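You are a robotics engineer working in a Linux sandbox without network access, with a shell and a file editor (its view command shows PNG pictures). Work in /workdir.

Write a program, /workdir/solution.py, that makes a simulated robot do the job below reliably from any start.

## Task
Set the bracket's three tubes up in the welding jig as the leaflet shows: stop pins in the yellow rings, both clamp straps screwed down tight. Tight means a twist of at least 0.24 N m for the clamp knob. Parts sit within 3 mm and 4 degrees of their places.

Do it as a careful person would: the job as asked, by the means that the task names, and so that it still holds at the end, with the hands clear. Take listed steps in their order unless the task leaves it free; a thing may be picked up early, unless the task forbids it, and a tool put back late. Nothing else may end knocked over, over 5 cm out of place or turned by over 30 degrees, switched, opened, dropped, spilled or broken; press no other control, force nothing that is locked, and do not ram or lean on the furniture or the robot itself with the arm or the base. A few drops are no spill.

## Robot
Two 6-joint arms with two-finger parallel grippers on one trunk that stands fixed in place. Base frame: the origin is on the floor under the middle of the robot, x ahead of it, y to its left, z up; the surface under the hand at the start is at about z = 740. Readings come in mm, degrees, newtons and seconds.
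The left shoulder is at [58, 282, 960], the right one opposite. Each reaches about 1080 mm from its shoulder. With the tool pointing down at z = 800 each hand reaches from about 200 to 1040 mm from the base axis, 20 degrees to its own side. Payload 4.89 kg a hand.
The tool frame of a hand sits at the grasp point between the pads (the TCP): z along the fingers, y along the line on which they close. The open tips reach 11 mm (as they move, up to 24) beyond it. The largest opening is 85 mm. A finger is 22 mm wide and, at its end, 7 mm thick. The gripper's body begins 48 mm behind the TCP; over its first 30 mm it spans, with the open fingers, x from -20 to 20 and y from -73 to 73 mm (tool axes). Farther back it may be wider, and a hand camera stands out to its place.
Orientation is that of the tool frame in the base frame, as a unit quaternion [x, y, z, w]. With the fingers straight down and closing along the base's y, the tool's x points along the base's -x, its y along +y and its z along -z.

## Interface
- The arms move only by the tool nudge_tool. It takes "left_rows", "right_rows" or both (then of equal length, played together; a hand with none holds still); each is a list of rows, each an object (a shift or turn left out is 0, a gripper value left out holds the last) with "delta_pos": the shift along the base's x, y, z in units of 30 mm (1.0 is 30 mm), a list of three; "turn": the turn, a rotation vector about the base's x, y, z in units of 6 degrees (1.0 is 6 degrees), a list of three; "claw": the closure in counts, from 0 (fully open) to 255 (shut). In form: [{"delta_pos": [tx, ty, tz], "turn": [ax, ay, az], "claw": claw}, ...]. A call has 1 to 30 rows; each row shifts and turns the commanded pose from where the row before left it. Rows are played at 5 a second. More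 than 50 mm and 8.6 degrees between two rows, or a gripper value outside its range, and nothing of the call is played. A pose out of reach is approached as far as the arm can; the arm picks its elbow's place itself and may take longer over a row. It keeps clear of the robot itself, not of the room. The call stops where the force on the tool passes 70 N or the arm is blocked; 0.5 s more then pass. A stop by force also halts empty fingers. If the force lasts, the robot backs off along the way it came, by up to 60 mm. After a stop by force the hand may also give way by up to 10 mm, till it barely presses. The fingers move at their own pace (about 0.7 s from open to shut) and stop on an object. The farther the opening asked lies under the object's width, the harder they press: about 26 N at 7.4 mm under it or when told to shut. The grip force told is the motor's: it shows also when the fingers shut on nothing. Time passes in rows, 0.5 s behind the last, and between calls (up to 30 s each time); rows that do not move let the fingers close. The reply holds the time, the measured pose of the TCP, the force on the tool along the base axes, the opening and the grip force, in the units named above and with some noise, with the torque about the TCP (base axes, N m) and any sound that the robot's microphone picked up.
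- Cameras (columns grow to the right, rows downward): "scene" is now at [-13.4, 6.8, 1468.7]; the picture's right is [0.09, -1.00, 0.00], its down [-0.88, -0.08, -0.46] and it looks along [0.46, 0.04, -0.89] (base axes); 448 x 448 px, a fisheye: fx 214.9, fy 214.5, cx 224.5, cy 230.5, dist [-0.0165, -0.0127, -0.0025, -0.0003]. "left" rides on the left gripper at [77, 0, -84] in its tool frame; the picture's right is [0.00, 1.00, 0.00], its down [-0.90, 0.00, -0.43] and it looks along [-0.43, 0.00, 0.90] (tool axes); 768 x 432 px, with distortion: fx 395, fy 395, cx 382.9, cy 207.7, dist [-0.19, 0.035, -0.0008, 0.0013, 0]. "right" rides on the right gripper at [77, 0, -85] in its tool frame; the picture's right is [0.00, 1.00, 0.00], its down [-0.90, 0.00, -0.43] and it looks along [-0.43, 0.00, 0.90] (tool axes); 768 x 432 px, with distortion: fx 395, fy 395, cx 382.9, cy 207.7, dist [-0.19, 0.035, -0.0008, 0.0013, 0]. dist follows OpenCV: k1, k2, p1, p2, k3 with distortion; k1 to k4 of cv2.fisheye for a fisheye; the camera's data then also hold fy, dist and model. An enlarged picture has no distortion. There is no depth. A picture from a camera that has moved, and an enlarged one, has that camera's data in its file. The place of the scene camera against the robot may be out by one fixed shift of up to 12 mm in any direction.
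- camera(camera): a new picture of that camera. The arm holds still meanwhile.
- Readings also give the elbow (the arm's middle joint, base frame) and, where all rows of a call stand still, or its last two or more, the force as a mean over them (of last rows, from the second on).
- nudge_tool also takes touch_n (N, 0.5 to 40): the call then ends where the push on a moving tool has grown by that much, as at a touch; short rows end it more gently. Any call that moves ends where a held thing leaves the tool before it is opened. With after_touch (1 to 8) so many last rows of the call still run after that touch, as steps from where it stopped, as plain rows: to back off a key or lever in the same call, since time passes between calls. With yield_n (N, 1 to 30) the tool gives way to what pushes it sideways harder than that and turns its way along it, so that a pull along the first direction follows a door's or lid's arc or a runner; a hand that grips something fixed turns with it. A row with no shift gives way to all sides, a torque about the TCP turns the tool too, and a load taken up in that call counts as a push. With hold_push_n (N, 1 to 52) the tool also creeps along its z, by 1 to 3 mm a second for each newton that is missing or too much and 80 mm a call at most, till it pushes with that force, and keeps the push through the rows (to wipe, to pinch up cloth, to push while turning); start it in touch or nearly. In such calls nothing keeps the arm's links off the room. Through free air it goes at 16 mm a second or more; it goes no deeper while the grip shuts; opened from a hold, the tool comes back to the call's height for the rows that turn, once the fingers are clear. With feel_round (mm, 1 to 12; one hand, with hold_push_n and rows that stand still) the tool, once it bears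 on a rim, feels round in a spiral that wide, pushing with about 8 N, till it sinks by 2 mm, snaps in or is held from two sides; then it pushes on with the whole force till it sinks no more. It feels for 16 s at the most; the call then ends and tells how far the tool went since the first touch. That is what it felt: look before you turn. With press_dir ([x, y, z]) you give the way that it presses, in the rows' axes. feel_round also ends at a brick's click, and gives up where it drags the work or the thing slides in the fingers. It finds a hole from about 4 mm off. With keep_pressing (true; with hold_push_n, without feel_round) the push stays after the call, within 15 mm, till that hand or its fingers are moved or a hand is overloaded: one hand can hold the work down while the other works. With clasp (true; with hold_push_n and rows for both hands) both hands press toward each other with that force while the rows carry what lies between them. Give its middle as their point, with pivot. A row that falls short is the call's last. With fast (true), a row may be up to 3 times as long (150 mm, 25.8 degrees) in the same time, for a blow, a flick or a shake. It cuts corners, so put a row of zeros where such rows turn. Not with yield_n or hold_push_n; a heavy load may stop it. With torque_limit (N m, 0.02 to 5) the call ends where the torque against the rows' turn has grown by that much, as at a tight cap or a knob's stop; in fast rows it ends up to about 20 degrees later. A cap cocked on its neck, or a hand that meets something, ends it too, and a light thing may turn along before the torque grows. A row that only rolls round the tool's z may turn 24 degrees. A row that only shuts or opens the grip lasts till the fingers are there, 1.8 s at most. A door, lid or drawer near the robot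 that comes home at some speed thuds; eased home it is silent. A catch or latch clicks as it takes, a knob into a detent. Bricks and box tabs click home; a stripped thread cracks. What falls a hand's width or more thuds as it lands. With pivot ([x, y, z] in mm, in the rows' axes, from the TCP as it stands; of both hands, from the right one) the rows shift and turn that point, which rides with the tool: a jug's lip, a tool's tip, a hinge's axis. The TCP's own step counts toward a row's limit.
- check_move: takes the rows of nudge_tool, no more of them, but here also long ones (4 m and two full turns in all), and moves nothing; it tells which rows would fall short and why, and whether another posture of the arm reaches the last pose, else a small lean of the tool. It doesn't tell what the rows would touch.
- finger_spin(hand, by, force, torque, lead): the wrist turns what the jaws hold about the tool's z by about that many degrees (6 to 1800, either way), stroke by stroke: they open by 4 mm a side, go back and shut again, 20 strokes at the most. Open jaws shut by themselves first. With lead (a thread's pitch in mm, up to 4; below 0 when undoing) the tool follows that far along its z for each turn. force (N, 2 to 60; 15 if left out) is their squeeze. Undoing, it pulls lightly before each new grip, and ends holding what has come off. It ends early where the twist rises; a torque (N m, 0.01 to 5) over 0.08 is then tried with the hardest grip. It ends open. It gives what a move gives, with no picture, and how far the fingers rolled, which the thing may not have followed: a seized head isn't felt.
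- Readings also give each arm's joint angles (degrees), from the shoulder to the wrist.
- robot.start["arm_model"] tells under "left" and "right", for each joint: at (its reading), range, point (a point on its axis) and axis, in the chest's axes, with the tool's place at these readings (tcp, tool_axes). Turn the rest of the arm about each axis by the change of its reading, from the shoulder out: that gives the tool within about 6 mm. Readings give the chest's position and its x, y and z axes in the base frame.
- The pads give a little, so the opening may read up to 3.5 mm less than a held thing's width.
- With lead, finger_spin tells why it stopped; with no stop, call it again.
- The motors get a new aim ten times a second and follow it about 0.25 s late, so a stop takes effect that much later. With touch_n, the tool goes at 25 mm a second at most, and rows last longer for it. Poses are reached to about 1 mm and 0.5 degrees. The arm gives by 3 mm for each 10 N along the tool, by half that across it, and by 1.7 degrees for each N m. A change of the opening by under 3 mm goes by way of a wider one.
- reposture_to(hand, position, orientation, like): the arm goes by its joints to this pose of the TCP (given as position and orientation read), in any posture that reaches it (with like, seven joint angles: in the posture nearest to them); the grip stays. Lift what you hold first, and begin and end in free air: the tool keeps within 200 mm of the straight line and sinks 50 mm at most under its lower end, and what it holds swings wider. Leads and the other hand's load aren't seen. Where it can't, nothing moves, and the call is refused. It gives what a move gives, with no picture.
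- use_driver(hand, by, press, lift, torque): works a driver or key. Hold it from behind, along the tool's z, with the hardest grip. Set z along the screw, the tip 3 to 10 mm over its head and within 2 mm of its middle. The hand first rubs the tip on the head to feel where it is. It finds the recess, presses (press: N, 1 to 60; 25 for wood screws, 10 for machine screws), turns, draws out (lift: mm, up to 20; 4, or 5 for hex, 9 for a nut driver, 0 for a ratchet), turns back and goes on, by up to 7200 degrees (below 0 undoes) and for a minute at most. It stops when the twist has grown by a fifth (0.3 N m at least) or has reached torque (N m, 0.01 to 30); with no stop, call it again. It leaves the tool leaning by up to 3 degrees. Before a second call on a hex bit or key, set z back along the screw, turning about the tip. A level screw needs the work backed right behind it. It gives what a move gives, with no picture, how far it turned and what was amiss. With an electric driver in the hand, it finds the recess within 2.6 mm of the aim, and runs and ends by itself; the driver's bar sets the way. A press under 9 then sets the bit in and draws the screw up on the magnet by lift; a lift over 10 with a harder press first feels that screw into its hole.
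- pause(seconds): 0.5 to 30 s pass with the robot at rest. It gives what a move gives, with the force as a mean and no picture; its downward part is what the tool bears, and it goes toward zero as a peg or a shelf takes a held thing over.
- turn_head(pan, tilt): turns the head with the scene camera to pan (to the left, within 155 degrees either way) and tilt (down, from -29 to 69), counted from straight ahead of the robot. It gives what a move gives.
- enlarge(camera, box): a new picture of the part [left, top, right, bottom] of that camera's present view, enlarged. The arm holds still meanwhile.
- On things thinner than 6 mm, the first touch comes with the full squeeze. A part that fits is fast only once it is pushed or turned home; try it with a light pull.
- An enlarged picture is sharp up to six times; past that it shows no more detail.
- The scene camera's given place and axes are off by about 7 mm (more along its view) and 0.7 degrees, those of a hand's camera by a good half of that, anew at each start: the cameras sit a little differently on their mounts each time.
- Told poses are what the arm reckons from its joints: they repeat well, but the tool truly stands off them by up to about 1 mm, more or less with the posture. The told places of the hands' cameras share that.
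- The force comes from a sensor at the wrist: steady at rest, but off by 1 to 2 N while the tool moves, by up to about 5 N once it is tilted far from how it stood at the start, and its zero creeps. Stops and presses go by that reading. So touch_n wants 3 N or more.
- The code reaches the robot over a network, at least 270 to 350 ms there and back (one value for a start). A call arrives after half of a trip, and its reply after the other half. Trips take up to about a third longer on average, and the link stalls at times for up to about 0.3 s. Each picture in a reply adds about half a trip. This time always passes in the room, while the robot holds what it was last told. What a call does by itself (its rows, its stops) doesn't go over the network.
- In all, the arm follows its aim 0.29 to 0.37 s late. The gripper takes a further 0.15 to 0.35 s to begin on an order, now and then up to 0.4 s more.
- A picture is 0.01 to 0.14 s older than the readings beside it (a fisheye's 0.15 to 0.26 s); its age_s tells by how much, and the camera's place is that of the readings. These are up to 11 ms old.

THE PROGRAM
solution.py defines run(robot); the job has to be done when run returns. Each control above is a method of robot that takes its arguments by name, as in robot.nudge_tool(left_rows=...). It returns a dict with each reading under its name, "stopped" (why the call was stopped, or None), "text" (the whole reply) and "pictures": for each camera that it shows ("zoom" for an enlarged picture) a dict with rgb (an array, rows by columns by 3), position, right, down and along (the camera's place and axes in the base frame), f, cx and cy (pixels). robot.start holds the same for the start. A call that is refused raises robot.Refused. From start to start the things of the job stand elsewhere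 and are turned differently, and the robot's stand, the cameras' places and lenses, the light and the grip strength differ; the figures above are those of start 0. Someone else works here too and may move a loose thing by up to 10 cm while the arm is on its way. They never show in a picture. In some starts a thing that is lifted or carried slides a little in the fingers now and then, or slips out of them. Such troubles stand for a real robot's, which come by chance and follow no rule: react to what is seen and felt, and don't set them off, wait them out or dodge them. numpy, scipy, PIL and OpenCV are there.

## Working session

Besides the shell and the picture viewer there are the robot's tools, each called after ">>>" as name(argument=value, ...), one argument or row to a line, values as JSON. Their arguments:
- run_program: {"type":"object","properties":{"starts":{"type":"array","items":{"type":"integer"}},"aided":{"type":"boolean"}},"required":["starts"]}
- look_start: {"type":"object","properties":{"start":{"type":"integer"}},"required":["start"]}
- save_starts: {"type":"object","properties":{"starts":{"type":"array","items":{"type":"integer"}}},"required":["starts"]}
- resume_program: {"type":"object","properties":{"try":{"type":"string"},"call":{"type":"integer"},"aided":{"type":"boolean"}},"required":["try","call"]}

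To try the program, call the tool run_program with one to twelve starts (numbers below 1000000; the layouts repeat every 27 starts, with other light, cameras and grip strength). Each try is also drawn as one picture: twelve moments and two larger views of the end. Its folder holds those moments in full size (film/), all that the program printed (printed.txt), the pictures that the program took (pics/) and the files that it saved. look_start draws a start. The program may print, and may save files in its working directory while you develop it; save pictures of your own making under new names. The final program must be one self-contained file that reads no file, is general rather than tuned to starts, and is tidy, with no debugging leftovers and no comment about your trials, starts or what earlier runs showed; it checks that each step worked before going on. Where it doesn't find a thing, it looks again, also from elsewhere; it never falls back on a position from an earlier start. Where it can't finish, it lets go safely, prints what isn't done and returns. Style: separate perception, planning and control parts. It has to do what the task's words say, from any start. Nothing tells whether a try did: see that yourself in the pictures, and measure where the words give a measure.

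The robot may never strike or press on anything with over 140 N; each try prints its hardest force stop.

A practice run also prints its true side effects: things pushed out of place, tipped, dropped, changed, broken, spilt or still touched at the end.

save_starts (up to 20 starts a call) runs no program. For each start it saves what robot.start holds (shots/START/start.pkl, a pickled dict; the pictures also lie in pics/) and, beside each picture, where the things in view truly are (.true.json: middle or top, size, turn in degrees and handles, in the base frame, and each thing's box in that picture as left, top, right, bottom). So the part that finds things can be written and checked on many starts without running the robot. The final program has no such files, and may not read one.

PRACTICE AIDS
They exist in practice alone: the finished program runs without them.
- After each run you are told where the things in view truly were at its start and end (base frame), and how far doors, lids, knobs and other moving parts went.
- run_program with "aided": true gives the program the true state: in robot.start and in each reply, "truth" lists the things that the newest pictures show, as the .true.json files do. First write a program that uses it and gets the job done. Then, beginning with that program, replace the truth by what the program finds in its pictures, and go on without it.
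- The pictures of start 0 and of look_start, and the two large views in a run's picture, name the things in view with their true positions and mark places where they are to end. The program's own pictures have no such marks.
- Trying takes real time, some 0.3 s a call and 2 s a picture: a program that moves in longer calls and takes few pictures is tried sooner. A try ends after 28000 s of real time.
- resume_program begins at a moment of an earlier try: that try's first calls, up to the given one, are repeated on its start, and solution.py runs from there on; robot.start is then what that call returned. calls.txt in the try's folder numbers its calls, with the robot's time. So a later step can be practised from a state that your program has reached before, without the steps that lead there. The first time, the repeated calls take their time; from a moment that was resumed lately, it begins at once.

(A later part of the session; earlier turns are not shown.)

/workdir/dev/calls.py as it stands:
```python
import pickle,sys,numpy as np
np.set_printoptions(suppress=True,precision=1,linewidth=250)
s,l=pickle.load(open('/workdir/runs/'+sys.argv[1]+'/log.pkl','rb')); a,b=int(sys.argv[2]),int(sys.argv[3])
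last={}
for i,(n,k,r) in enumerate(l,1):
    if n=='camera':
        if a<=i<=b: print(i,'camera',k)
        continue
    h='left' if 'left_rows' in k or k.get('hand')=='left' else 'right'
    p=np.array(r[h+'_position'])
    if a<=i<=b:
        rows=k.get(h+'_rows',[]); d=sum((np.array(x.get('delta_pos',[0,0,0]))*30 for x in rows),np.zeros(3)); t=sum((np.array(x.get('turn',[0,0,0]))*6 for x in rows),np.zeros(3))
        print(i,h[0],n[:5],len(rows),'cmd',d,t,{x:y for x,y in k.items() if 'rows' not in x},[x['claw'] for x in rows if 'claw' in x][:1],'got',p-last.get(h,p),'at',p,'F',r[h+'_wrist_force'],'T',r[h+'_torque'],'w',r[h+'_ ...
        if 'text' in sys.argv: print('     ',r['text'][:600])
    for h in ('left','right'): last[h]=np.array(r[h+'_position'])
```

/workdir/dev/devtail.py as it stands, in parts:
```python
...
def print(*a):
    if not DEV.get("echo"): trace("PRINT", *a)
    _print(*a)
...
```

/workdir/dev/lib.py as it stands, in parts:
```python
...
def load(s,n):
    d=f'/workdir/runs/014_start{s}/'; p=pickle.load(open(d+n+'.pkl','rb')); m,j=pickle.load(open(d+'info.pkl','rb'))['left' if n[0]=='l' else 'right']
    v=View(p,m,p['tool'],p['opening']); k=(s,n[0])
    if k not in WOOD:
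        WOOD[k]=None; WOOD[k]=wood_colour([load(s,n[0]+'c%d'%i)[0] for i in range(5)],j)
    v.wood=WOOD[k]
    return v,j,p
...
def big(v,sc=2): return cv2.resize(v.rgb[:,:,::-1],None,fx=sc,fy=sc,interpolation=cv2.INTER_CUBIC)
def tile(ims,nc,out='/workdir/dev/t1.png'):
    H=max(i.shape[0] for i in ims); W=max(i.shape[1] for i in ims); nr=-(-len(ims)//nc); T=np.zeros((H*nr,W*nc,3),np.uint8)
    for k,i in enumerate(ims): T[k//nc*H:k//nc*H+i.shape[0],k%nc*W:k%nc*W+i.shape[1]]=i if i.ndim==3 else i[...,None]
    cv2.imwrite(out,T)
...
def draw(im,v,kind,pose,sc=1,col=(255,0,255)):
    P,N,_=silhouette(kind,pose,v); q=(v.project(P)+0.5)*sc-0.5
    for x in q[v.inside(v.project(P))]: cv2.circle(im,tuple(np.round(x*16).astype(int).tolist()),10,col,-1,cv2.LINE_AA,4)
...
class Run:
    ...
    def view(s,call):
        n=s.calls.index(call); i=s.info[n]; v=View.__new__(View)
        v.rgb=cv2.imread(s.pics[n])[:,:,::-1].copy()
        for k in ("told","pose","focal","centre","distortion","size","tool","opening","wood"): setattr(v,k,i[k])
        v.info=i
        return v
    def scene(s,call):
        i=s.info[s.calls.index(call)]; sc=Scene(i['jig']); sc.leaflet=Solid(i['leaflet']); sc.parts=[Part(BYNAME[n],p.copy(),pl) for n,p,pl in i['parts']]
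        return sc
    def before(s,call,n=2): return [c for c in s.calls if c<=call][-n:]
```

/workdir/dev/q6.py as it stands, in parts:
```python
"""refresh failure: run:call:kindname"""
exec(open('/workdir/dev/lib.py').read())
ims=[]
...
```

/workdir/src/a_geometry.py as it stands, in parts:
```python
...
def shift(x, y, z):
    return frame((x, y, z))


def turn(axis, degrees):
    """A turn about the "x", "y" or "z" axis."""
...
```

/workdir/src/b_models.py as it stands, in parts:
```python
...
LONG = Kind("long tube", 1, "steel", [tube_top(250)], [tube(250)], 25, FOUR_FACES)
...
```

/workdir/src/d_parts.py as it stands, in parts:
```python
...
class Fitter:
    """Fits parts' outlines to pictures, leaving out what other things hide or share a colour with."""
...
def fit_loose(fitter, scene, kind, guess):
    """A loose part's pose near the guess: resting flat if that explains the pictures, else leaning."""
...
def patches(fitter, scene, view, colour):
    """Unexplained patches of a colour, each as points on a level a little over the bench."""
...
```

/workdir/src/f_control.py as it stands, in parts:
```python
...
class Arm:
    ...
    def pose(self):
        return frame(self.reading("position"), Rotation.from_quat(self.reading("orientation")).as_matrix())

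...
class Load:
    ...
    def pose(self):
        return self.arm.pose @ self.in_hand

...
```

```bash
cd /workdir && python dev/calls.py 022_start2 62 82 | cut -c1-250; python - <<'EOF'
import pickle
s,l=pickle.load(open('/workdir/runs/022_start2/log.pkl','rb'))
for i in range(60,85):
    n,k,r=l[i]
    if n!='camera' and ('short' in r['text'] or 'reach' in r['text'] or i>70): print(i+1,r['right_joint angles'],r['right_orientation'],[x for x in r['text'].splitlines() if not x.startswith(('left','right','chest','head','clock'))])
print(s['arm_model']['right']['range'])
EOF
grep -v "^turned" runs/022_start1/trace.txt | cut -c1-220 | head -70
```

```text
62 r nudge 17 cmd [-26.7  27.8 -74.9] [-41.6  15.8  26.4] {} [] got [-26.2  27.6 -74.6] at [ 579.  -226.1  801.3] F [-0.4, -2.8, 1.2] T [0.2, 0.12, 0.31] w 39.6 j6 -132.2 
63 r nudge 2 cmd [-1.   0.1  0.6] [-0.1  0.1  0.1] {} [] got [-1.1 -0.3  0. ] at [ 577.9 -226.4  801.3] F [-0.5, -2.4, 1.1] T [0.16, 0.12, 0.27] w 39.6 j6 -132.2 
64 r nudge 18 cmd [ 47.7 -45.3 -23.9] [0. 0. 0.] {'touch_n': 4.0} [] got [ 46.6 -44.3 -22.9] at [ 624.5 -270.7  778.4] F [-0.4, -2.6, 1.4] T [0.2, 0.12, 0.27] w 39.6 j6 -142.9 
65 r nudge 1 cmd [0. 0. 0.] [0. 0. 0.] {} [255] got [0.  0.  0.1] at [ 624.5 -270.7  778.5] F [-0.6, -2.1, 1.5] T [0.2, 0.09, 0.32] w 24.4 j6 -142.9 
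66 r nudge 5 cmd [-1.2  0.6 16.6] [ 0.  -0.1 -0. ] {'touch_n': 15.0} [] got [-0.7  0.  16.1] at [ 623.8 -270.7  794.6] F [-0.3, -2.5, -0.6] T [0.18, 0.12, 0.26] w 24.4 j6 -142.8 
67 r nudge 30 cmd [ -5.1 -10.  121.7] [116.8 -60.9 -17.3] {} [] got [ -5.3  -9.4 121.4] at [ 618.5 -280.1  916. ] F [0.3, -4.0, -1.0] T [0.14, 0.13, 0.5] w 24.4 j6 -33.7 
68 r nudge 11 cmd [  5.8  10.3 -59.7] [36.4 -9.   0.7] {} [] got [  5.5   9.9 -59.4] at [ 624.  -270.2  856.6] F [0.7, -3.8, -1.4] T [0.08, 0.07, 0.49] w 24.4 j6 -0.1 
69 r nudge 30 cmd [  0.    0.  -81.1] [0. 0. 0.] {'touch_n': 5.0} [] got [  0.5   0.  -82.3] at [ 624.5 -270.2  774.3] F [0.8, -3.4, -1.4] T [0.07, 0.1, 0.43] w 24.4 j6 -0.1 
70 r nudge 8 cmd [  0.    0.  -10.9] [0. 0. 0.] {'touch_n': 5.0} [] got [ 1.8  1.6 -9. ] at [ 626.3 -268.6  765.3] F [0.4, -3.9, -0.9] T [0.09, 0.14, 0.5] w 24.4 j6 -0.2 
71 r nudge 1 cmd [0. 0. 0.] [0. 0. 0.] {} [90] got [0.  0.2 1. ] at [ 626.3 -268.4  766.3] F [0.9, -3.7, 0.2] T [0.1, 0.05, 0.5] w 54.8 j6 0.3 
72 r nudge 5 cmd [0. 0. 0.] [0. 0. 0.] {} [] got [0. 0. 0.] at [ 626.3 -268.4  766.3] F [1.1, -3.2, -0.1] T [0.08, 0.02, 0.43] w 54.8 j6 0.3 
73 r nudge 7 cmd [-23.4   1.3   6.5] [0.  0.7 0. ] {'touch_n': 10.0} [] got [-7.9  0.8  2.9] at [ 618.4 -267.6  769.2] F [1.0, -3.3, 0.6] T [0.1, 0.13, 0.41] w 54.8 j6 0.3 
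74 r nudge 2 cmd [-12.8   0.9   4.1] [-0.1  0.5 -0.4] {} [] got [-11.2   1.8   4.8] at [ 607.2 -265.8  774. ] F [0.8, -3.2, -0.1] T [0.1, -0.01, 0.39] w 54.8 j6 0.2 
75 r nudge 7 cmd [-24.4  -0.2   5.2] [0. 0. 0.] {'touch_n': 10.0} [] got [ 0.  -0.1 -0.1] at [ 607.2 -265.9  773.9] F [0.6, -3.6, 0.2] T [0.1, 0.05, 0.46] w 54.8 j6 0.2 
76 r nudge 2 cmd [-4.9 -0.1  0.9] [0. 0. 0.] {} [] got [-3.4  0.9  1.9] at [ 603.8 -265.   775.8] F [0.4, -2.9, 0.6] T [0.09, 0.1, 0.35] w 54.8 j6 0.6 
77 r nudge 7 cmd [-24.4  -0.2   5.5] [0. 0. 0.] {'touch_n': 10.0} [] got [ 0.   0.  -0.2] at [ 603.8 -265.   775.6] F [0.7, -3.5, 0.3] T [0.11, 0.06, 0.44] w 54.8 j6 0.6 
78 r nudge 2 cmd [-4.9 -0.   0.9] [0. 0. 0.] {} [] got [-3.3  0.8  1.2] at [ 600.5 -264.2  776.8] F [0.6, -3.9, 0.4] T [0.11, 0.09, 0.49] w 54.8 j6 0.6 
79 r nudge 7 cmd [-24.4  -0.2   5.5] [0. 0. 0.] {'touch_n': 10.0} [] got [ 0.   0.  -0.1] at [ 600.5 -264.2  776.7] F [0.9, -3.4, 0.6] T [0.09, 0.12, 0.42] w 54.8 j6 0.6 
80 r nudge 2 cmd [-4.9 -0.   1. ] [0. 0. 0.] {} [] got [-4.   0.5  1.8] at [ 596.5 -263.7  778.5] F [0.7, -3.5, 0.1] T [0.11, 0.05, 0.42] w 54.8 j6 0.5 
81 r nudge 7 cmd [-24.3  -0.2   5.7] [0. 0. 0.] {'touch_n': 10.0} [] got [0.1 0.  0. ] at [ 596.6 -263.7  778.5] F [0.8, -3.6, 0.3] T [0.12, 0.08, 0.45] w 54.8 j6 0.5 
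82 r nudge 2 cmd [-4.8 -0.   1.1] [0. 0. 0.] {} [] got [-3.5  0.7  1. ] at [ 593.1 -263.   779.5] F [0.7, -3.6, 0.2] T [0.1, 0.05, 0.44] w 54.8 j6 0.6 
70 [2.0, 71.8, 0.0, 121.3, 272.6, 90.5, -0.2] [-0.012, 0.769, 0.007, 0.639] []
72 [1.9, 71.5, 0.0, 121.5, 272.4, 90.3, 0.3] [-0.009, 0.77, 0.009, 0.638] []
73 [2.5, 71.0, 0.0, 122.9, 272.8, 91.4, 0.3] [-0.007, 0.773, 0.006, 0.635] []
74 [3.4, 70.0, 0.0, 125.0, 272.9, 92.8, 0.2] [-0.006, 0.778, 0.0, 0.629] []
75 [3.4, 70.0, 0.0, 125.0, 272.9, 92.8, 0.2] [-0.006, 0.778, 0.0, 0.629] []
76 [3.5, 69.4, 0.0, 125.9, 272.5, 92.9, 0.6] [-0.004, 0.782, 0.002, 0.624] []
77 [3.5, 69.4, 0.0, 125.9, 272.5, 92.9, 0.6] [-0.004, 0.782, 0.002, 0.624] []
78 [3.6, 69.3, 0.0, 126.4, 273.0, 93.0, 0.6] [-0.004, 0.782, 0.002, 0.624] []
79 [3.6, 69.3, 0.0, 126.4, 273.0, 93.0, 0.6] [-0.004, 0.782, 0.002, 0.624] []
80 [3.8, 68.9, 0.0, 127.2, 272.9, 93.2, 0.5] [-0.005, 0.784, 0.001, 0.621] []
81 [3.8, 68.9, 0.0, 127.2, 272.9, 93.2, 0.5] [-0.005, 0.784, 0.001, 0.621] []
82 [4.4, 68.5, 0.0, 127.8, 272.6, 94.4, 0.6] [-0.002, 0.786, -0.003, 0.618] []
83 [4.4, 68.5, 0.0, 127.8, 272.6, 94.4, 0.6] [-0.002, 0.786, -0.003, 0.618] []
84 [4.6, 68.3, 0.0, 128.4, 273.0, 94.5, 0.6] [-0.002, 0.786, -0.003, 0.618] []
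85 [4.6, 68.3, 0.0, 128.4, 273.0, 94.5, 0.6] [-0.002, 0.786, -0.003, 0.618] []
[[-170.0, 170.0], [-95.0, 112.0], [0.0, 0.0], [2.0, 164.0], [-66.0, 273.0], [-170.0, 170.0], [-175.0, 175.0]]
[25] jig [813.1 -50.9 755.6] [-0.6 -0.   0.2] leaflet [1008.7 -162.6]
[31] search [724.4 329.4 755.6] [('p pin', [848.0, -254.0, 771.0], 0), ('p pin', [950.0, -208.0, 771.0], 0), ('p pin', [1019.0, -460.0, 771.0], 0), (' knob', [642.0, -345.0, 752.0], 0), (' knob', [669.0, -86.0, 758.0], 0
[36] search [964.4 328.6 755.6] [('p pin', [848.0, -252.0, 771.0], 0), ('p pin', [951.0, -206.0, 771.0], 0), ('p pin', [1019.0, -460.0, 771.0], 0), (' knob', [643.0, -343.0, 752.0], 0), (' knob', [669.0, -86.0, 758.0], 0
[41] search [723.1 -50.6 755.6] [('p pin', [849.0, -250.0, 771.0], 0), ('p pin', [951.0, -206.0, 771.0], 0), ('p pin', [1019.0, -460.0, 771.0], 0), (' knob', [644.0, -342.0, 752.0], 0), (' knob', [668.0, -87.0, 757.0], 0
[45] search [963.1 -51.4 755.6] [('p pin', [849.0, -250.0, 771.0], 0), ('p pin', [951.0, -204.0, 771.0], 0), ('p pin', [1019.0, -454.0, 771.0], 0), (' knob', [644.0, -342.0, 752.0], 0), (' knob', [668.0, -87.0, 757.0], 0
[51] search [ 721.8 -430.6  755.6] [('p pin', [849.0, -250.0, 771.0], 0), ('p pin', [951.0, -204.0, 771.0], 0), ('p pin', [1019.0, -453.0, 771.0], 0), (' knob', [644.0, -341.0, 752.0], 0), (' knob', [670.0, -87.0, 757.0]
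[56] search [ 961.8 -431.4  755.6] [('p pin', [850.0, -249.0, 771.0], 0), ('p pin', [952.0, -204.0, 771.0], 0), ('p pin', [1019.0, -452.0, 771.0], 0), (' knob', [644.0, -341.0, 752.0], 0), (' knob', [671.0, -88.0, 757.0]
[77] PRINT upset clamp knob [ 701.5 -500.5  757.6] [-0.9  0.4  0. ] seen [(array([ 699.7, -505.7,  757.5]), array([-0.9,  0.4, -0. ]), 'TRUE-this [ 0.3 -0.3 -0.5] yaw 0 tilt 90')]
[81] PRINT cannot upset clamp knob
[92] PRINT staging: the right arm did not get where it should (it fell short)
[98] PRINT Trouble: the right arm did not get where it should (it fell short).
[98] == stop pin for the long tube 289.6
[108] pick stop pin [ 951.5 -203.8  771.1] 0 right True 0.6 tilt 10 corr [ 0.1  0.4 -0.2] 0.97 TRUE-this [0.3 0.4 0.6] yaw 0 tilt 0
[112] close True 0.99 [36.1 23.8 35.3 18.7] [ 0.2 -0.   0.1]
[116] in hand True 1.0 [-0.1 -0.1 -0. ] [-0.   0.1  0. ] jig [-0.1  0.6  0.1] TRUE-this [-0.2  0.1  0.4] yaw 0 tilt 0
[119] placed [ 0.2  0.6 -0. ] [ 0.5 -1.3  1.2]
[126] sits stop pin True 0.98 [ 0.5  0.6 -1.7] [0.1 0.  0. ] TRUE-this [0.2 1.3 0.4] yaw 0 tilt 0
[126] == stop pin for the short tube 374.7
[133] pick stop pin [1019.9 -452.3  771.1] 0 right True 1.8 tilt 20 corr [-0.1  0.1 -0.1] 0.99 TRUE-this [0.2 0.2 0.5] yaw 0 tilt 0
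[135] close True 1.0 [40.  19.4 39.1 18.4] [-0.   0.1  0.1]
[139] in hand True 1.0 [ 0.1 -0.4  0.1] [-0.1 -0.  -0. ] jig [-0.6  0.2 -0.1] TRUE-this [-0.1 -0.3  0.6] yaw 0 tilt 1
[144] placed [0.4 0.3 0.1] [ 0.1 -0.9  0.3]
[151] sits stop pin True 0.97 [-0.   0.6 -1.8] [-0.1 -0.1 -0. ] TRUE-this [-0.5  0.7  0.4] yaw 0 tilt 0
[151] == long tube 453.4
[160] search [723.1 -50.6 755.6] [('strap', [763.0, -274.0, 758.0], 0), ('strap', [764.0, -343.0, 754.0], 27), (' tube', [938.0, 238.0, 752.0], 0), (' knob', [699.0, -507.0, 757.0], 0), (' knob', [669.0, -90.0, 752.0], 0
[164] search [963.1 -51.4 755.6] [('strap', [763.0, -274.0, 758.0], 0), ('strap', [764.0, -343.0, 754.0], 27), (' tube', [939.0, 239.0, 752.0], 0), (' knob', [698.0, -506.0, 757.0], 0), (' knob', [669.0, -90.0, 752.0], 0
[168] search [724.4 329.4 755.6] [('strap', [763.0, -274.0, 758.0], 0), ('strap', [764.0, -343.0, 754.0], 27), (' tube', [939.0, 239.0, 752.0], 0), (' knob', [698.0, -506.0, 757.0], 0), (' knob', [669.0, -90.0, 752.0], 0
[176] search [964.4 328.6 755.6] [('strap', [762.0, -276.0, 758.0], 0), ('strap', [762.0, -342.0, 758.0], 0), (' tube', [940.0, 241.0, 752.0], 0), (' knob', [698.0, -506.0, 757.0], 0), (' knob', [669.0, -90.0, 752.0], 0)
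[181] search [ 721.8 -430.6  755.6] [('strap', [763.0, -273.0, 758.0], 0), ('strap', [764.0, -340.0, 758.0], 0), (' tube', [938.0, 236.0, 752.0], 0), (' knob', [699.0, -506.0, 758.0], 0), (' knob', [670.0, -89.0, 752.0],
[186] search [ 961.8 -431.4  755.6] [('strap', [763.0, -273.0, 760.0], 21), ('strap', [763.0, -339.0, 760.0], 19), (' tube', [938.0, 238.0, 752.0], 0), (' knob', [699.0, -506.0, 757.0], 0), (' knob', [669.0, -89.0, 752.0
[190] search [723.1 -50.6 755.6] [('strap', [763.0, -274.0, 758.0], 0), ('strap', [763.0, -341.0, 758.0], 0), (' tube', [938.0, 238.0, 752.0], 0), (' knob', [699.0, -506.0, 757.0], 0), (' knob', [669.0, -90.0, 752.0], 0)
[197] pick long tube [721.6 144.1 752.1] 0 right True 2.5 tilt 0 corr [-0.9  0.9 -0. ] 1.0 TRUE-this [0.2 0.1 0.5] yaw -0 tilt 0
[200] close True 0.98 [  0.  101.3   0.  101.4] [ 0.   0.3 -0.5]
[204] in hand True 0.94 [0.6 0.  0.4] [-0.4  0.2  0.2] jig [0.1 0.4 0.6] TRUE-this [-0.   0.5 -0.1] yaw 0 tilt 0
[214] placed [-0.3  0.5 -0.1] [-0.5 -1.8 -1.4]
[221] sits long tube True 0.99 [ 0.4  0.1 -0.4] [ 0.1 -0.2  0. ] TRUE-this [-0.1  0.7  0.4] yaw 0 tilt 0
[221] == short tube 640.3
[228] pick short tube [939.3 240.5 752.1] 0 left True 2.5 tilt 0 corr [0.2 0.3 0. ] 0.99 TRUE-this [-0.6  0.2  0.4] yaw 0 tilt 0
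[231] close True 0.88 [  0.  105.8   0.  105.6] [-0.3 -0.1 -0.6]
[235] in hand True 0.93 [-0.  -0.3  0.1] [ 0.1  0.2 -0.1] jig [ 0.  -0.   0.2] TRUE-this [-0.   0.5  0.4] yaw 0 tilt 0
[244] placed [-0.1 -0.4  0.1] [-0.5 -0.4 -2.1]
[251] sits short tube True 0.95 [-1.  -0.3 -0.7] [-1.3 -0.6  0.2] TRUE-this [-0.4 -0.2  0.4] yaw 0 tilt 0
[251] == brace 713.3
[257] pick brace [770.9 367.6 752.1] 0 left True 2.6 tilt 0 corr [0.6 0.5 0.1] 0.95 TRUE-this [-1.5 -0.1  0.4] yaw -0 tilt 0
[260] close True 0.87 [ 33.8  76.7   1.8 101.7] [-0.3  0.1 -0.5]
[264] in hand True 0.86 [ 0.8 -0.3 -0.3] [0.3 0.5 0.5] jig [0.1 0.3 0.3] TRUE-this [-0.1 -0.6  0.9] yaw -0 tilt 0
[274] placed [-1.2  1.2 -0.7] [-0.3 -0.1  0.3]
[281] sits brace True 0.98 [ 0.  0. -1.] [ 0.1  0.  -0.3] TRUE-this [-0.9  0.3  0.4] yaw 0 tilt 0
[281] == stop pin for the brace 779.6
[285] PRINT Trouble: the stop pin could not be gripped where it lay.
[285] == stop pin for the brace 805.0
[289] PRINT Trouble: the stop pin could not be gripped where it lay.
[289] == stop pin for the brace 842.0
[293] PRINT Trouble: the stop pin could not be gripped where it lay.
[293] == stop pin for the brace 878.7
[297] PRINT Trouble: the stop pin could not be gripped where it lay.
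[297] == stop pin for the brace 915.7
[301] PRINT Trouble: the stop pin could not be gripped where it lay.
[301] == stop pin for the brace 952.7
[305] PRINT Trouble: the stop pin could not be gripped where it lay.
[305] == stop pin for the brace 989.6
[309] PRINT Trouble: the stop pin could not be gripped where it lay.
[309] == stop pin for the brace 1026.6
[313] PRINT Trouble: the stop pin could not be gripped where it lay.
[313] == stop pin for the brace 1063.5
[317] PRINT Trouble: the stop pin could not be gripped where it lay.
[317] == stop pin for the brace 1100.5
[321] PRINT Trouble: the stop pin could not be gripped where it lay.
[321] == stop pin for the brace 1137.5
[325] PRINT Trouble: the stop pin could not be gripped where it lay.
```

```bash
cd /workdir && python dev/calls.py 022_start1 84 102 | cut -c1-230; python - <<'EOF'
import pickle
s,l=pickle.load(open('/workdir/runs/022_start1/log.pkl','rb'))
for i in range(84,102):
    n,k,r=l[i]
    if n!='camera': print(i+1,r['right_joint angles'],[(t['centre'],t['tilt']) for t in r.get('truth') or [] if t['name']=='stop pin'])
print(s['arm_model']['right'])
EOF
```

```text
84 r nudge 22 cmd [10.7 20.8 -2.3] [ 29.6   0.9 105.7] {} [0] got [10.2 20.3 -2.2] at [ 880.3 -243.7  847.7] F [1.2, -0.6, 0.4] T [0.07, 0.18, 0.03] w 85.3 j6 -47.6 
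85 camera {'camera': 'right'}
86 r nudge 27 cmd [ -5.3 -81.1 -29.3] [ 12.   75.5 -95. ] {} [138] got [ -4.7 -81.2 -29.3] at [ 875.6 -324.9  818.4] F [1.1, -2.3, -0.6] T [0.19, 0.15, 0.08] w 38.8 j6 36.1 
87 r nudge 2 cmd [-0.2  1.1 -0.8] [ 0.1 -0.2 -0. ] {} [] got [-0.6  1.5 -1.1] at [ 875.  -323.4  817.3] F [1.1, -2.3, -0.3] T [0.15, 0.13, 0.09] w 38.8 j6 35.6 
88 r nudge 18 cmd [-20.   57.2 -35. ] [0. 0. 0.] {'touch_n': 4.0} [] got [-19.5  57.  -34. ] at [ 855.5 -266.4  783.3] F [1.1, -3.5, -0.2] T [0.24, 0.13, 0.04] w 38.8 j6 39.2 
89 r nudge 1 cmd [0. 0. 0.] [0. 0. 0.] {} [255] got [ 0.1 -0.1  0. ] at [ 855.6 -266.5  783.3] F [1.4, -3.4, 0.0] T [0.22, 0.1, 0.03] w 24.8 j6 39.2 
90 r nudge 5 cmd [ 0.2  0.1 16.7] [ 0.4 -0.1  0.1] {'touch_n': 15.0} [] got [ 0.2  0.6 16.6] at [ 855.8 -265.9  799.9] F [0.2, -2.7, -2.0] T [0.18, 0.06, -0.05] w 24.8 j6 38.9 
91 r nudge 30 cmd [-204.7  -16.   131.9] [ -55.  -125.2   22. ] {} [] got [-205.3  -15.6  131.2] at [ 650.5 -281.5  931.1] F [-1.5, -0.6, -1.6] T [0.02, -0.01, 0.04] w 24.8 j6 4.8 
92 r nudge 8 cmd [-30.5  -9.5 -78.7] [ -7.4 -18.   -3.4] {} [] got [-28.4  -9.1  -2.8] at [ 622.1 -290.6  928.3] F [-2.0, -1.0, -1.9] T [0.01, 0.03, 0.11] w 24.8 j6 -0.5 
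93 r nudge 8 cmd [ 0.  0. 30.] [0. 0. 0.] {'touch_n': 15.0} [] got [ 0.   0.2 29.7] at [ 622.1 -290.4  958. ] F [-2.4, -1.7, -2.7] T [0.0, -0.1, 0.19] w 24.8 j6 -0.5 
94 r nudge 30 cmd [   0.     0.2 -118.7] [-0.   0.1 -0. ] {'touch_n': 5.0} [] got [  2.1   0.4 -38.3] at [ 624.2 -290.   919.7] F [-2.2, -0.9, -1.7] T [0.0, 0.02, 0.1] w 24.8 j6 -0.3 
95 r nudge 8 cmd [  0.    0.  -31.6] [-0.  0. -0.] {'touch_n': 5.0} [] got [ 1.3  0.6 -7. ] at [ 625.5 -289.4  912.7] F [-1.8, -1.2, -2.5] T [0.0, -0.07, 0.13] w 24.8 j6 -0.8 
96 r nudge 1 cmd [0. 0. 0.] [0. 0. 0.] {} [154] got [-0.1  0.   0. ] at [ 625.4 -289.4  912.7] F [-2.2, -1.3, 0.1] T [0.0, 0.03, 0.16] w 34.0 j6 -0.8 
97 r nudge 27 cmd [-21.6  -0.8 105.5] [-0.3  0.9 -0.1] {'touch_n': 10.0} [] got [-22.4  -0.2 105.7] at [ 603.  -289.6 1018.4] F [-2.3, -1.6, -0.5] T [0.01, -0.07, 0.18] w 34.0 j6 -1.1 
98 r nudge 4 cmd [-27.4  -0.6 106.2] [-0.3  0.6  0.1] {} [] got [-27.4  -0.2 105.4] at [ 575.6 -289.8 1123.8] F [-1.7, -1.0, -1.3] T [0.02, -0.18, 0.11] w 34.0 j6 -1.3 
99 r nudge 21 cmd [ 101.7 -101.1 -110.5] [13.9 98.6  6.5] {} [0] got [ 101.7 -101.2 -109.8] at [ 677.3 -391.  1014. ] F [1.5, -1.6, -0.2] T [0.2, 0.21, 0.06] w 85.3 j6 -22.4 
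100 camera {'camera': 'right'}
101 r nudge 16 cmd [  0.  203.7   0. ] [-43.3  -0.1   1.7] {} [0] got [  0.7 203.5   1.1] at [ 678.  -187.5 1015.1] F [-0.9, -0.1, 0.4] T [0.05, -0.15, 0.05] w 85.3 j6 20.7 
102 camera {'camera': 'right'}
86 [-15.2, 79.9, 0.0, 13.7, 49.1, 44.6, 36.1] [([850.0, -249.0, 764.0], 0), ([952.0, -203.0, 764.0], 0), ([1020.0, -452.0, 764.0], 0)]
87 [-15.2, 79.7, 0.0, 14.5, 49.4, 44.2, 35.6] [([850.0, -249.0, 764.0], 0), ([952.0, -203.0, 764.0], 0), ([1020.0, -452.0, 764.0], 0)]
88 [-11.9, 73.0, 0.0, 33.9, 64.7, 41.9, 39.2] [([850.0, -249.0, 764.0], 0), ([952.0, -203.0, 764.0], 0), ([1020.0, -452.0, 764.0], 0)]
89 [-11.9, 73.0, 0.0, 33.9, 64.7, 41.9, 39.2] [([850.0, -249.0, 765.0], 0), ([952.0, -203.0, 764.0], 0), ([1020.0, -452.0, 764.0], 0)]
90 [-11.9, 71.9, 0.0, 33.8, 63.4, 41.7, 38.9] [([850.0, -248.0, 781.0], 0), ([952.0, -203.0, 764.0], 0), ([1020.0, -452.0, 764.0], 0)]
91 [-5.3, 37.6, 0.0, 133.4, 242.9, 75.9, 4.8] [([678.0, -279.0, 931.0], 132), ([952.0, -203.0, 764.0], 0), ([1020.0, -452.0, 764.0], 0)]
92 [-4.0, 51.8, 0.0, 131.6, 272.6, 82.0, -0.5] [([648.0, -289.0, 936.0], 150), ([952.0, -203.0, 764.0], 0), ([1020.0, -452.0, 764.0], 0)]
93 [-3.9, 46.3, 0.0, 133.2, 268.7, 82.0, -0.5] [([648.0, -289.0, 966.0], 150), ([952.0, -203.0, 764.0], 0), ([1020.0, -452.0, 764.0], 0)]
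94 [-3.9, 52.9, 0.0, 131.1, 272.6, 82.0, -0.3] [([650.0, -288.0, 928.0], 149), ([952.0, -203.0, 764.0], 0), ([1020.0, -452.0, 764.0], 0)]
95 [-3.7, 53.9, 0.0, 130.5, 272.7, 82.2, -0.8] [([652.0, -288.0, 920.0], 149), ([952.0, -203.0, 764.0], 0), ([1020.0, -452.0, 764.0], 0)]
96 [-3.7, 53.9, 0.0, 130.5, 272.7, 82.2, -0.8] [([754.0, -306.0, 759.0], 98), ([952.0, -203.0, 764.0], 0), ([1020.0, -452.0, 764.0], 0)]
97 [-4.0, 33.1, 0.0, 138.6, 259.3, 81.9, -1.1] [([754.0, -306.0, 759.0], 98), ([952.0, -203.0, 764.0], 0), ([1020.0, -452.0, 764.0], 0)]
98 [-4.5, 9.1, 0.0, 141.6, 237.4, 81.4, -1.3] [([754.0, -306.0, 759.0], 98), ([952.0, -203.0, 764.0], 0), ([1020.0, -452.0, 764.0], 0)]
99 [-16.5, 24.7, 0.0, 77.2, 83.6, 73.3, -22.4] [([754.0, -306.0, 759.0], 98), ([952.0, -203.0, 764.0], 0), ([1020.0, -452.0, 764.0], 0)]
101 [15.0, 34.9, 0.0, 61.3, 78.4, 106.7, 20.7] [([754.0, -306.0, 759.0], 98), ([952.0, -203.0, 764.0], 0), ([1020.0, -452.0, 764.0], 0)]
{'at': [-0.68, 8.11, 0.0, 87.58, 95.6, 90.01, -0.58], 'range': [[-170.0, 170.0], [-95.0, 112.0], [0.0, 0.0], [2.0, 164.0], [-66.0, 273.0], [-170.0, 170.0], [-175.0, 175.0]], 'point': [[60.0, -420.0, 0.0], [61.6, -282.0, 0.0], [61.6, -282.0, 0.0], [120.1, -413.7, 420.7], [510.1, -418.3, 381.8], [511.6, -291.4, 381.8], [611.4, -292.6, 281.6]], 'axis': [[0.0, 0.0, 1.0], [0.0119, 0.9999, 0.0], [0.0, 0.0, 0.0], [0.0119, 0.9999, 0.0], [-0.0119, -0.9999, 0.0], [-0.9999, 0.0119, 0.0018], [-0.0018, -0.0002, -1.0]], 'slides': [False, False, False, False, False, False, False], 'tcp': [611.2, -292.6, 139.6], 'tool_axes': [[-1.0, 0.0017, 0.0018], [0.0017, 1.0, -0.0002], [-0.0018, -0.0002, -1.0]]}
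```

```bash
cd /workdir && grep "search" runs/022_start1/trace.txt | python -c "
import sys,re
for l in sys.stdin: print(l[:34], re.findall(r\"\('(?: tube|brace)', [^)]*\)\",l))"; cat > /tmp/v.py <<'EOF'
exec(open('/workdir/dev/lib.py').read())
R=Run('022_start1'); ims=[]; P=shift(721,145,752.5)@turn('z',-5)
for c in (31,41,168,190):
    b=R.before(c); V=[R.view(x) for x in b]; sc=R.scene(b[0]); sc.parts=[p for p in sc.parts if p.kind is not LONG]
    m=fit_loose(Fitter(V,sc),sc,LONG,P); print(b,m.pose[:3,3],m.good,m.whole,m.seen,m.found)
    for v in V:
        print('   patches',[(p.mean(0).round(),len(p)) for p in patches(Fitter(V,sc),sc,v,'steel')])
        im=big(v,1); draw(im,v,LONG,m.pose); ims.append(im)
tile(ims[:6],2)
EOF
python /tmp/v.py
```

```text
[31] search [724.4 329.4 755.6] [( ["('brace', [771.0, 367.0, 752.0], 0)", "(' tube', [939.0, 239.0, 752.0], 0)"]
[36] search [964.4 328.6 755.6] [( ["('brace', [773.0, 368.0, 752.0], 0)", "(' tube', [940.0, 240.0, 752.0], 0)"]
[41] search [723.1 -50.6 755.6] [( ["('brace', [774.0, 366.0, 752.0], 0)", "(' tube', [940.0, 240.0, 752.0], 0)"]
[45] search [963.1 -51.4 755.6] [( ["('brace', [771.0, 366.0, 752.0], 0)", "(' tube', [939.0, 239.0, 752.0], 0)"]
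[51] search [ 721.8 -430.6  755.6] ["('brace', [771.0, 366.0, 752.0], 0)", "(' tube', [938.0, 237.0, 752.0], 0)"]
[56] search [ 961.8 -431.4  755.6] ["('brace', [771.0, 366.0, 752.0], 0)", "(' tube', [938.0, 239.0, 752.0], 0)"]
[160] search [723.1 -50.6 755.6] [ ["(' tube', [938.0, 238.0, 752.0], 0)", "('brace', [773.0, 366.0, 752.0], 0)"]
[164] search [963.1 -51.4 755.6] [ ["(' tube', [939.0, 239.0, 752.0], 0)", "('brace', [772.0, 366.0, 752.0], 0)"]
[168] search [724.4 329.4 755.6] [ ["(' tube', [939.0, 239.0, 752.0], 0)", "('brace', [772.0, 367.0, 752.0], 0)"]
[176] search [964.4 328.6 755.6] [ ["(' tube', [940.0, 241.0, 752.0], 0)", "('brace', [773.0, 368.0, 752.0], 0)"]
[181] search [ 721.8 -430.6  755.6 ["(' tube', [938.0, 236.0, 752.0], 0)", "('brace', [773.0, 368.0, 752.0], 0)"]
[186] search [ 961.8 -431.4  755.6 ["(' tube', [938.0, 238.0, 752.0], 0)", "('brace', [772.0, 366.0, 752.0], 0)"]
[190] search [723.1 -50.6 755.6] [ ["(' tube', [938.0, 238.0, 752.0], 0)", "('brace', [771.0, 366.0, 752.0], 0)", "(' tube', [722.0, 144.0, 752.0], 0)"]
[28, 31] [720.3 145.5 752.1] True False [ 45.  482.4   0.  476.1] [ 38.6 481.6   0.  465.6]
   patches [(array([663., 152., 762.]), 467), (array([790., 141., 762.]), 391), (array([793., 375., 762.]), 249), (array([942., 240., 762.]), 617), (array([1110., -632.,  762.]), 408)]
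   patches [(array([721., 148., 762.]), 868), (array([775., 370., 762.]), 405)]
[38, 41] [720.8 144.3 752.1] True False [ 32.4 481.7   0.  463.6] [ 30.7 481.2   0.  454.7]
   patches [(array([744., 146., 762.]), 650), (array([1010., -632.,  762.]), 354)]
   patches [(array([722., 147., 762.]), 928)]
[166, 168] [721.  145.8 752.1] True False [ 45.8 475.9   0.  475.6] [ 40.7 475.8   0.  474.3]
   patches [(array([724., 148., 762.]), 879)]
   patches [(array([727., 147., 762.]), 887)]
[188, 190] [721.6 144.1 752.1] True True [ 44.5 454.5  21.  453.4] [ 40.4 448.2  16.1 447.9]
   patches [(array([724., 147., 762.]), 888), (array([1058.,  532.,  762.]), 332)]
   patches [(array([722., 148., 762.]), 919)]
```

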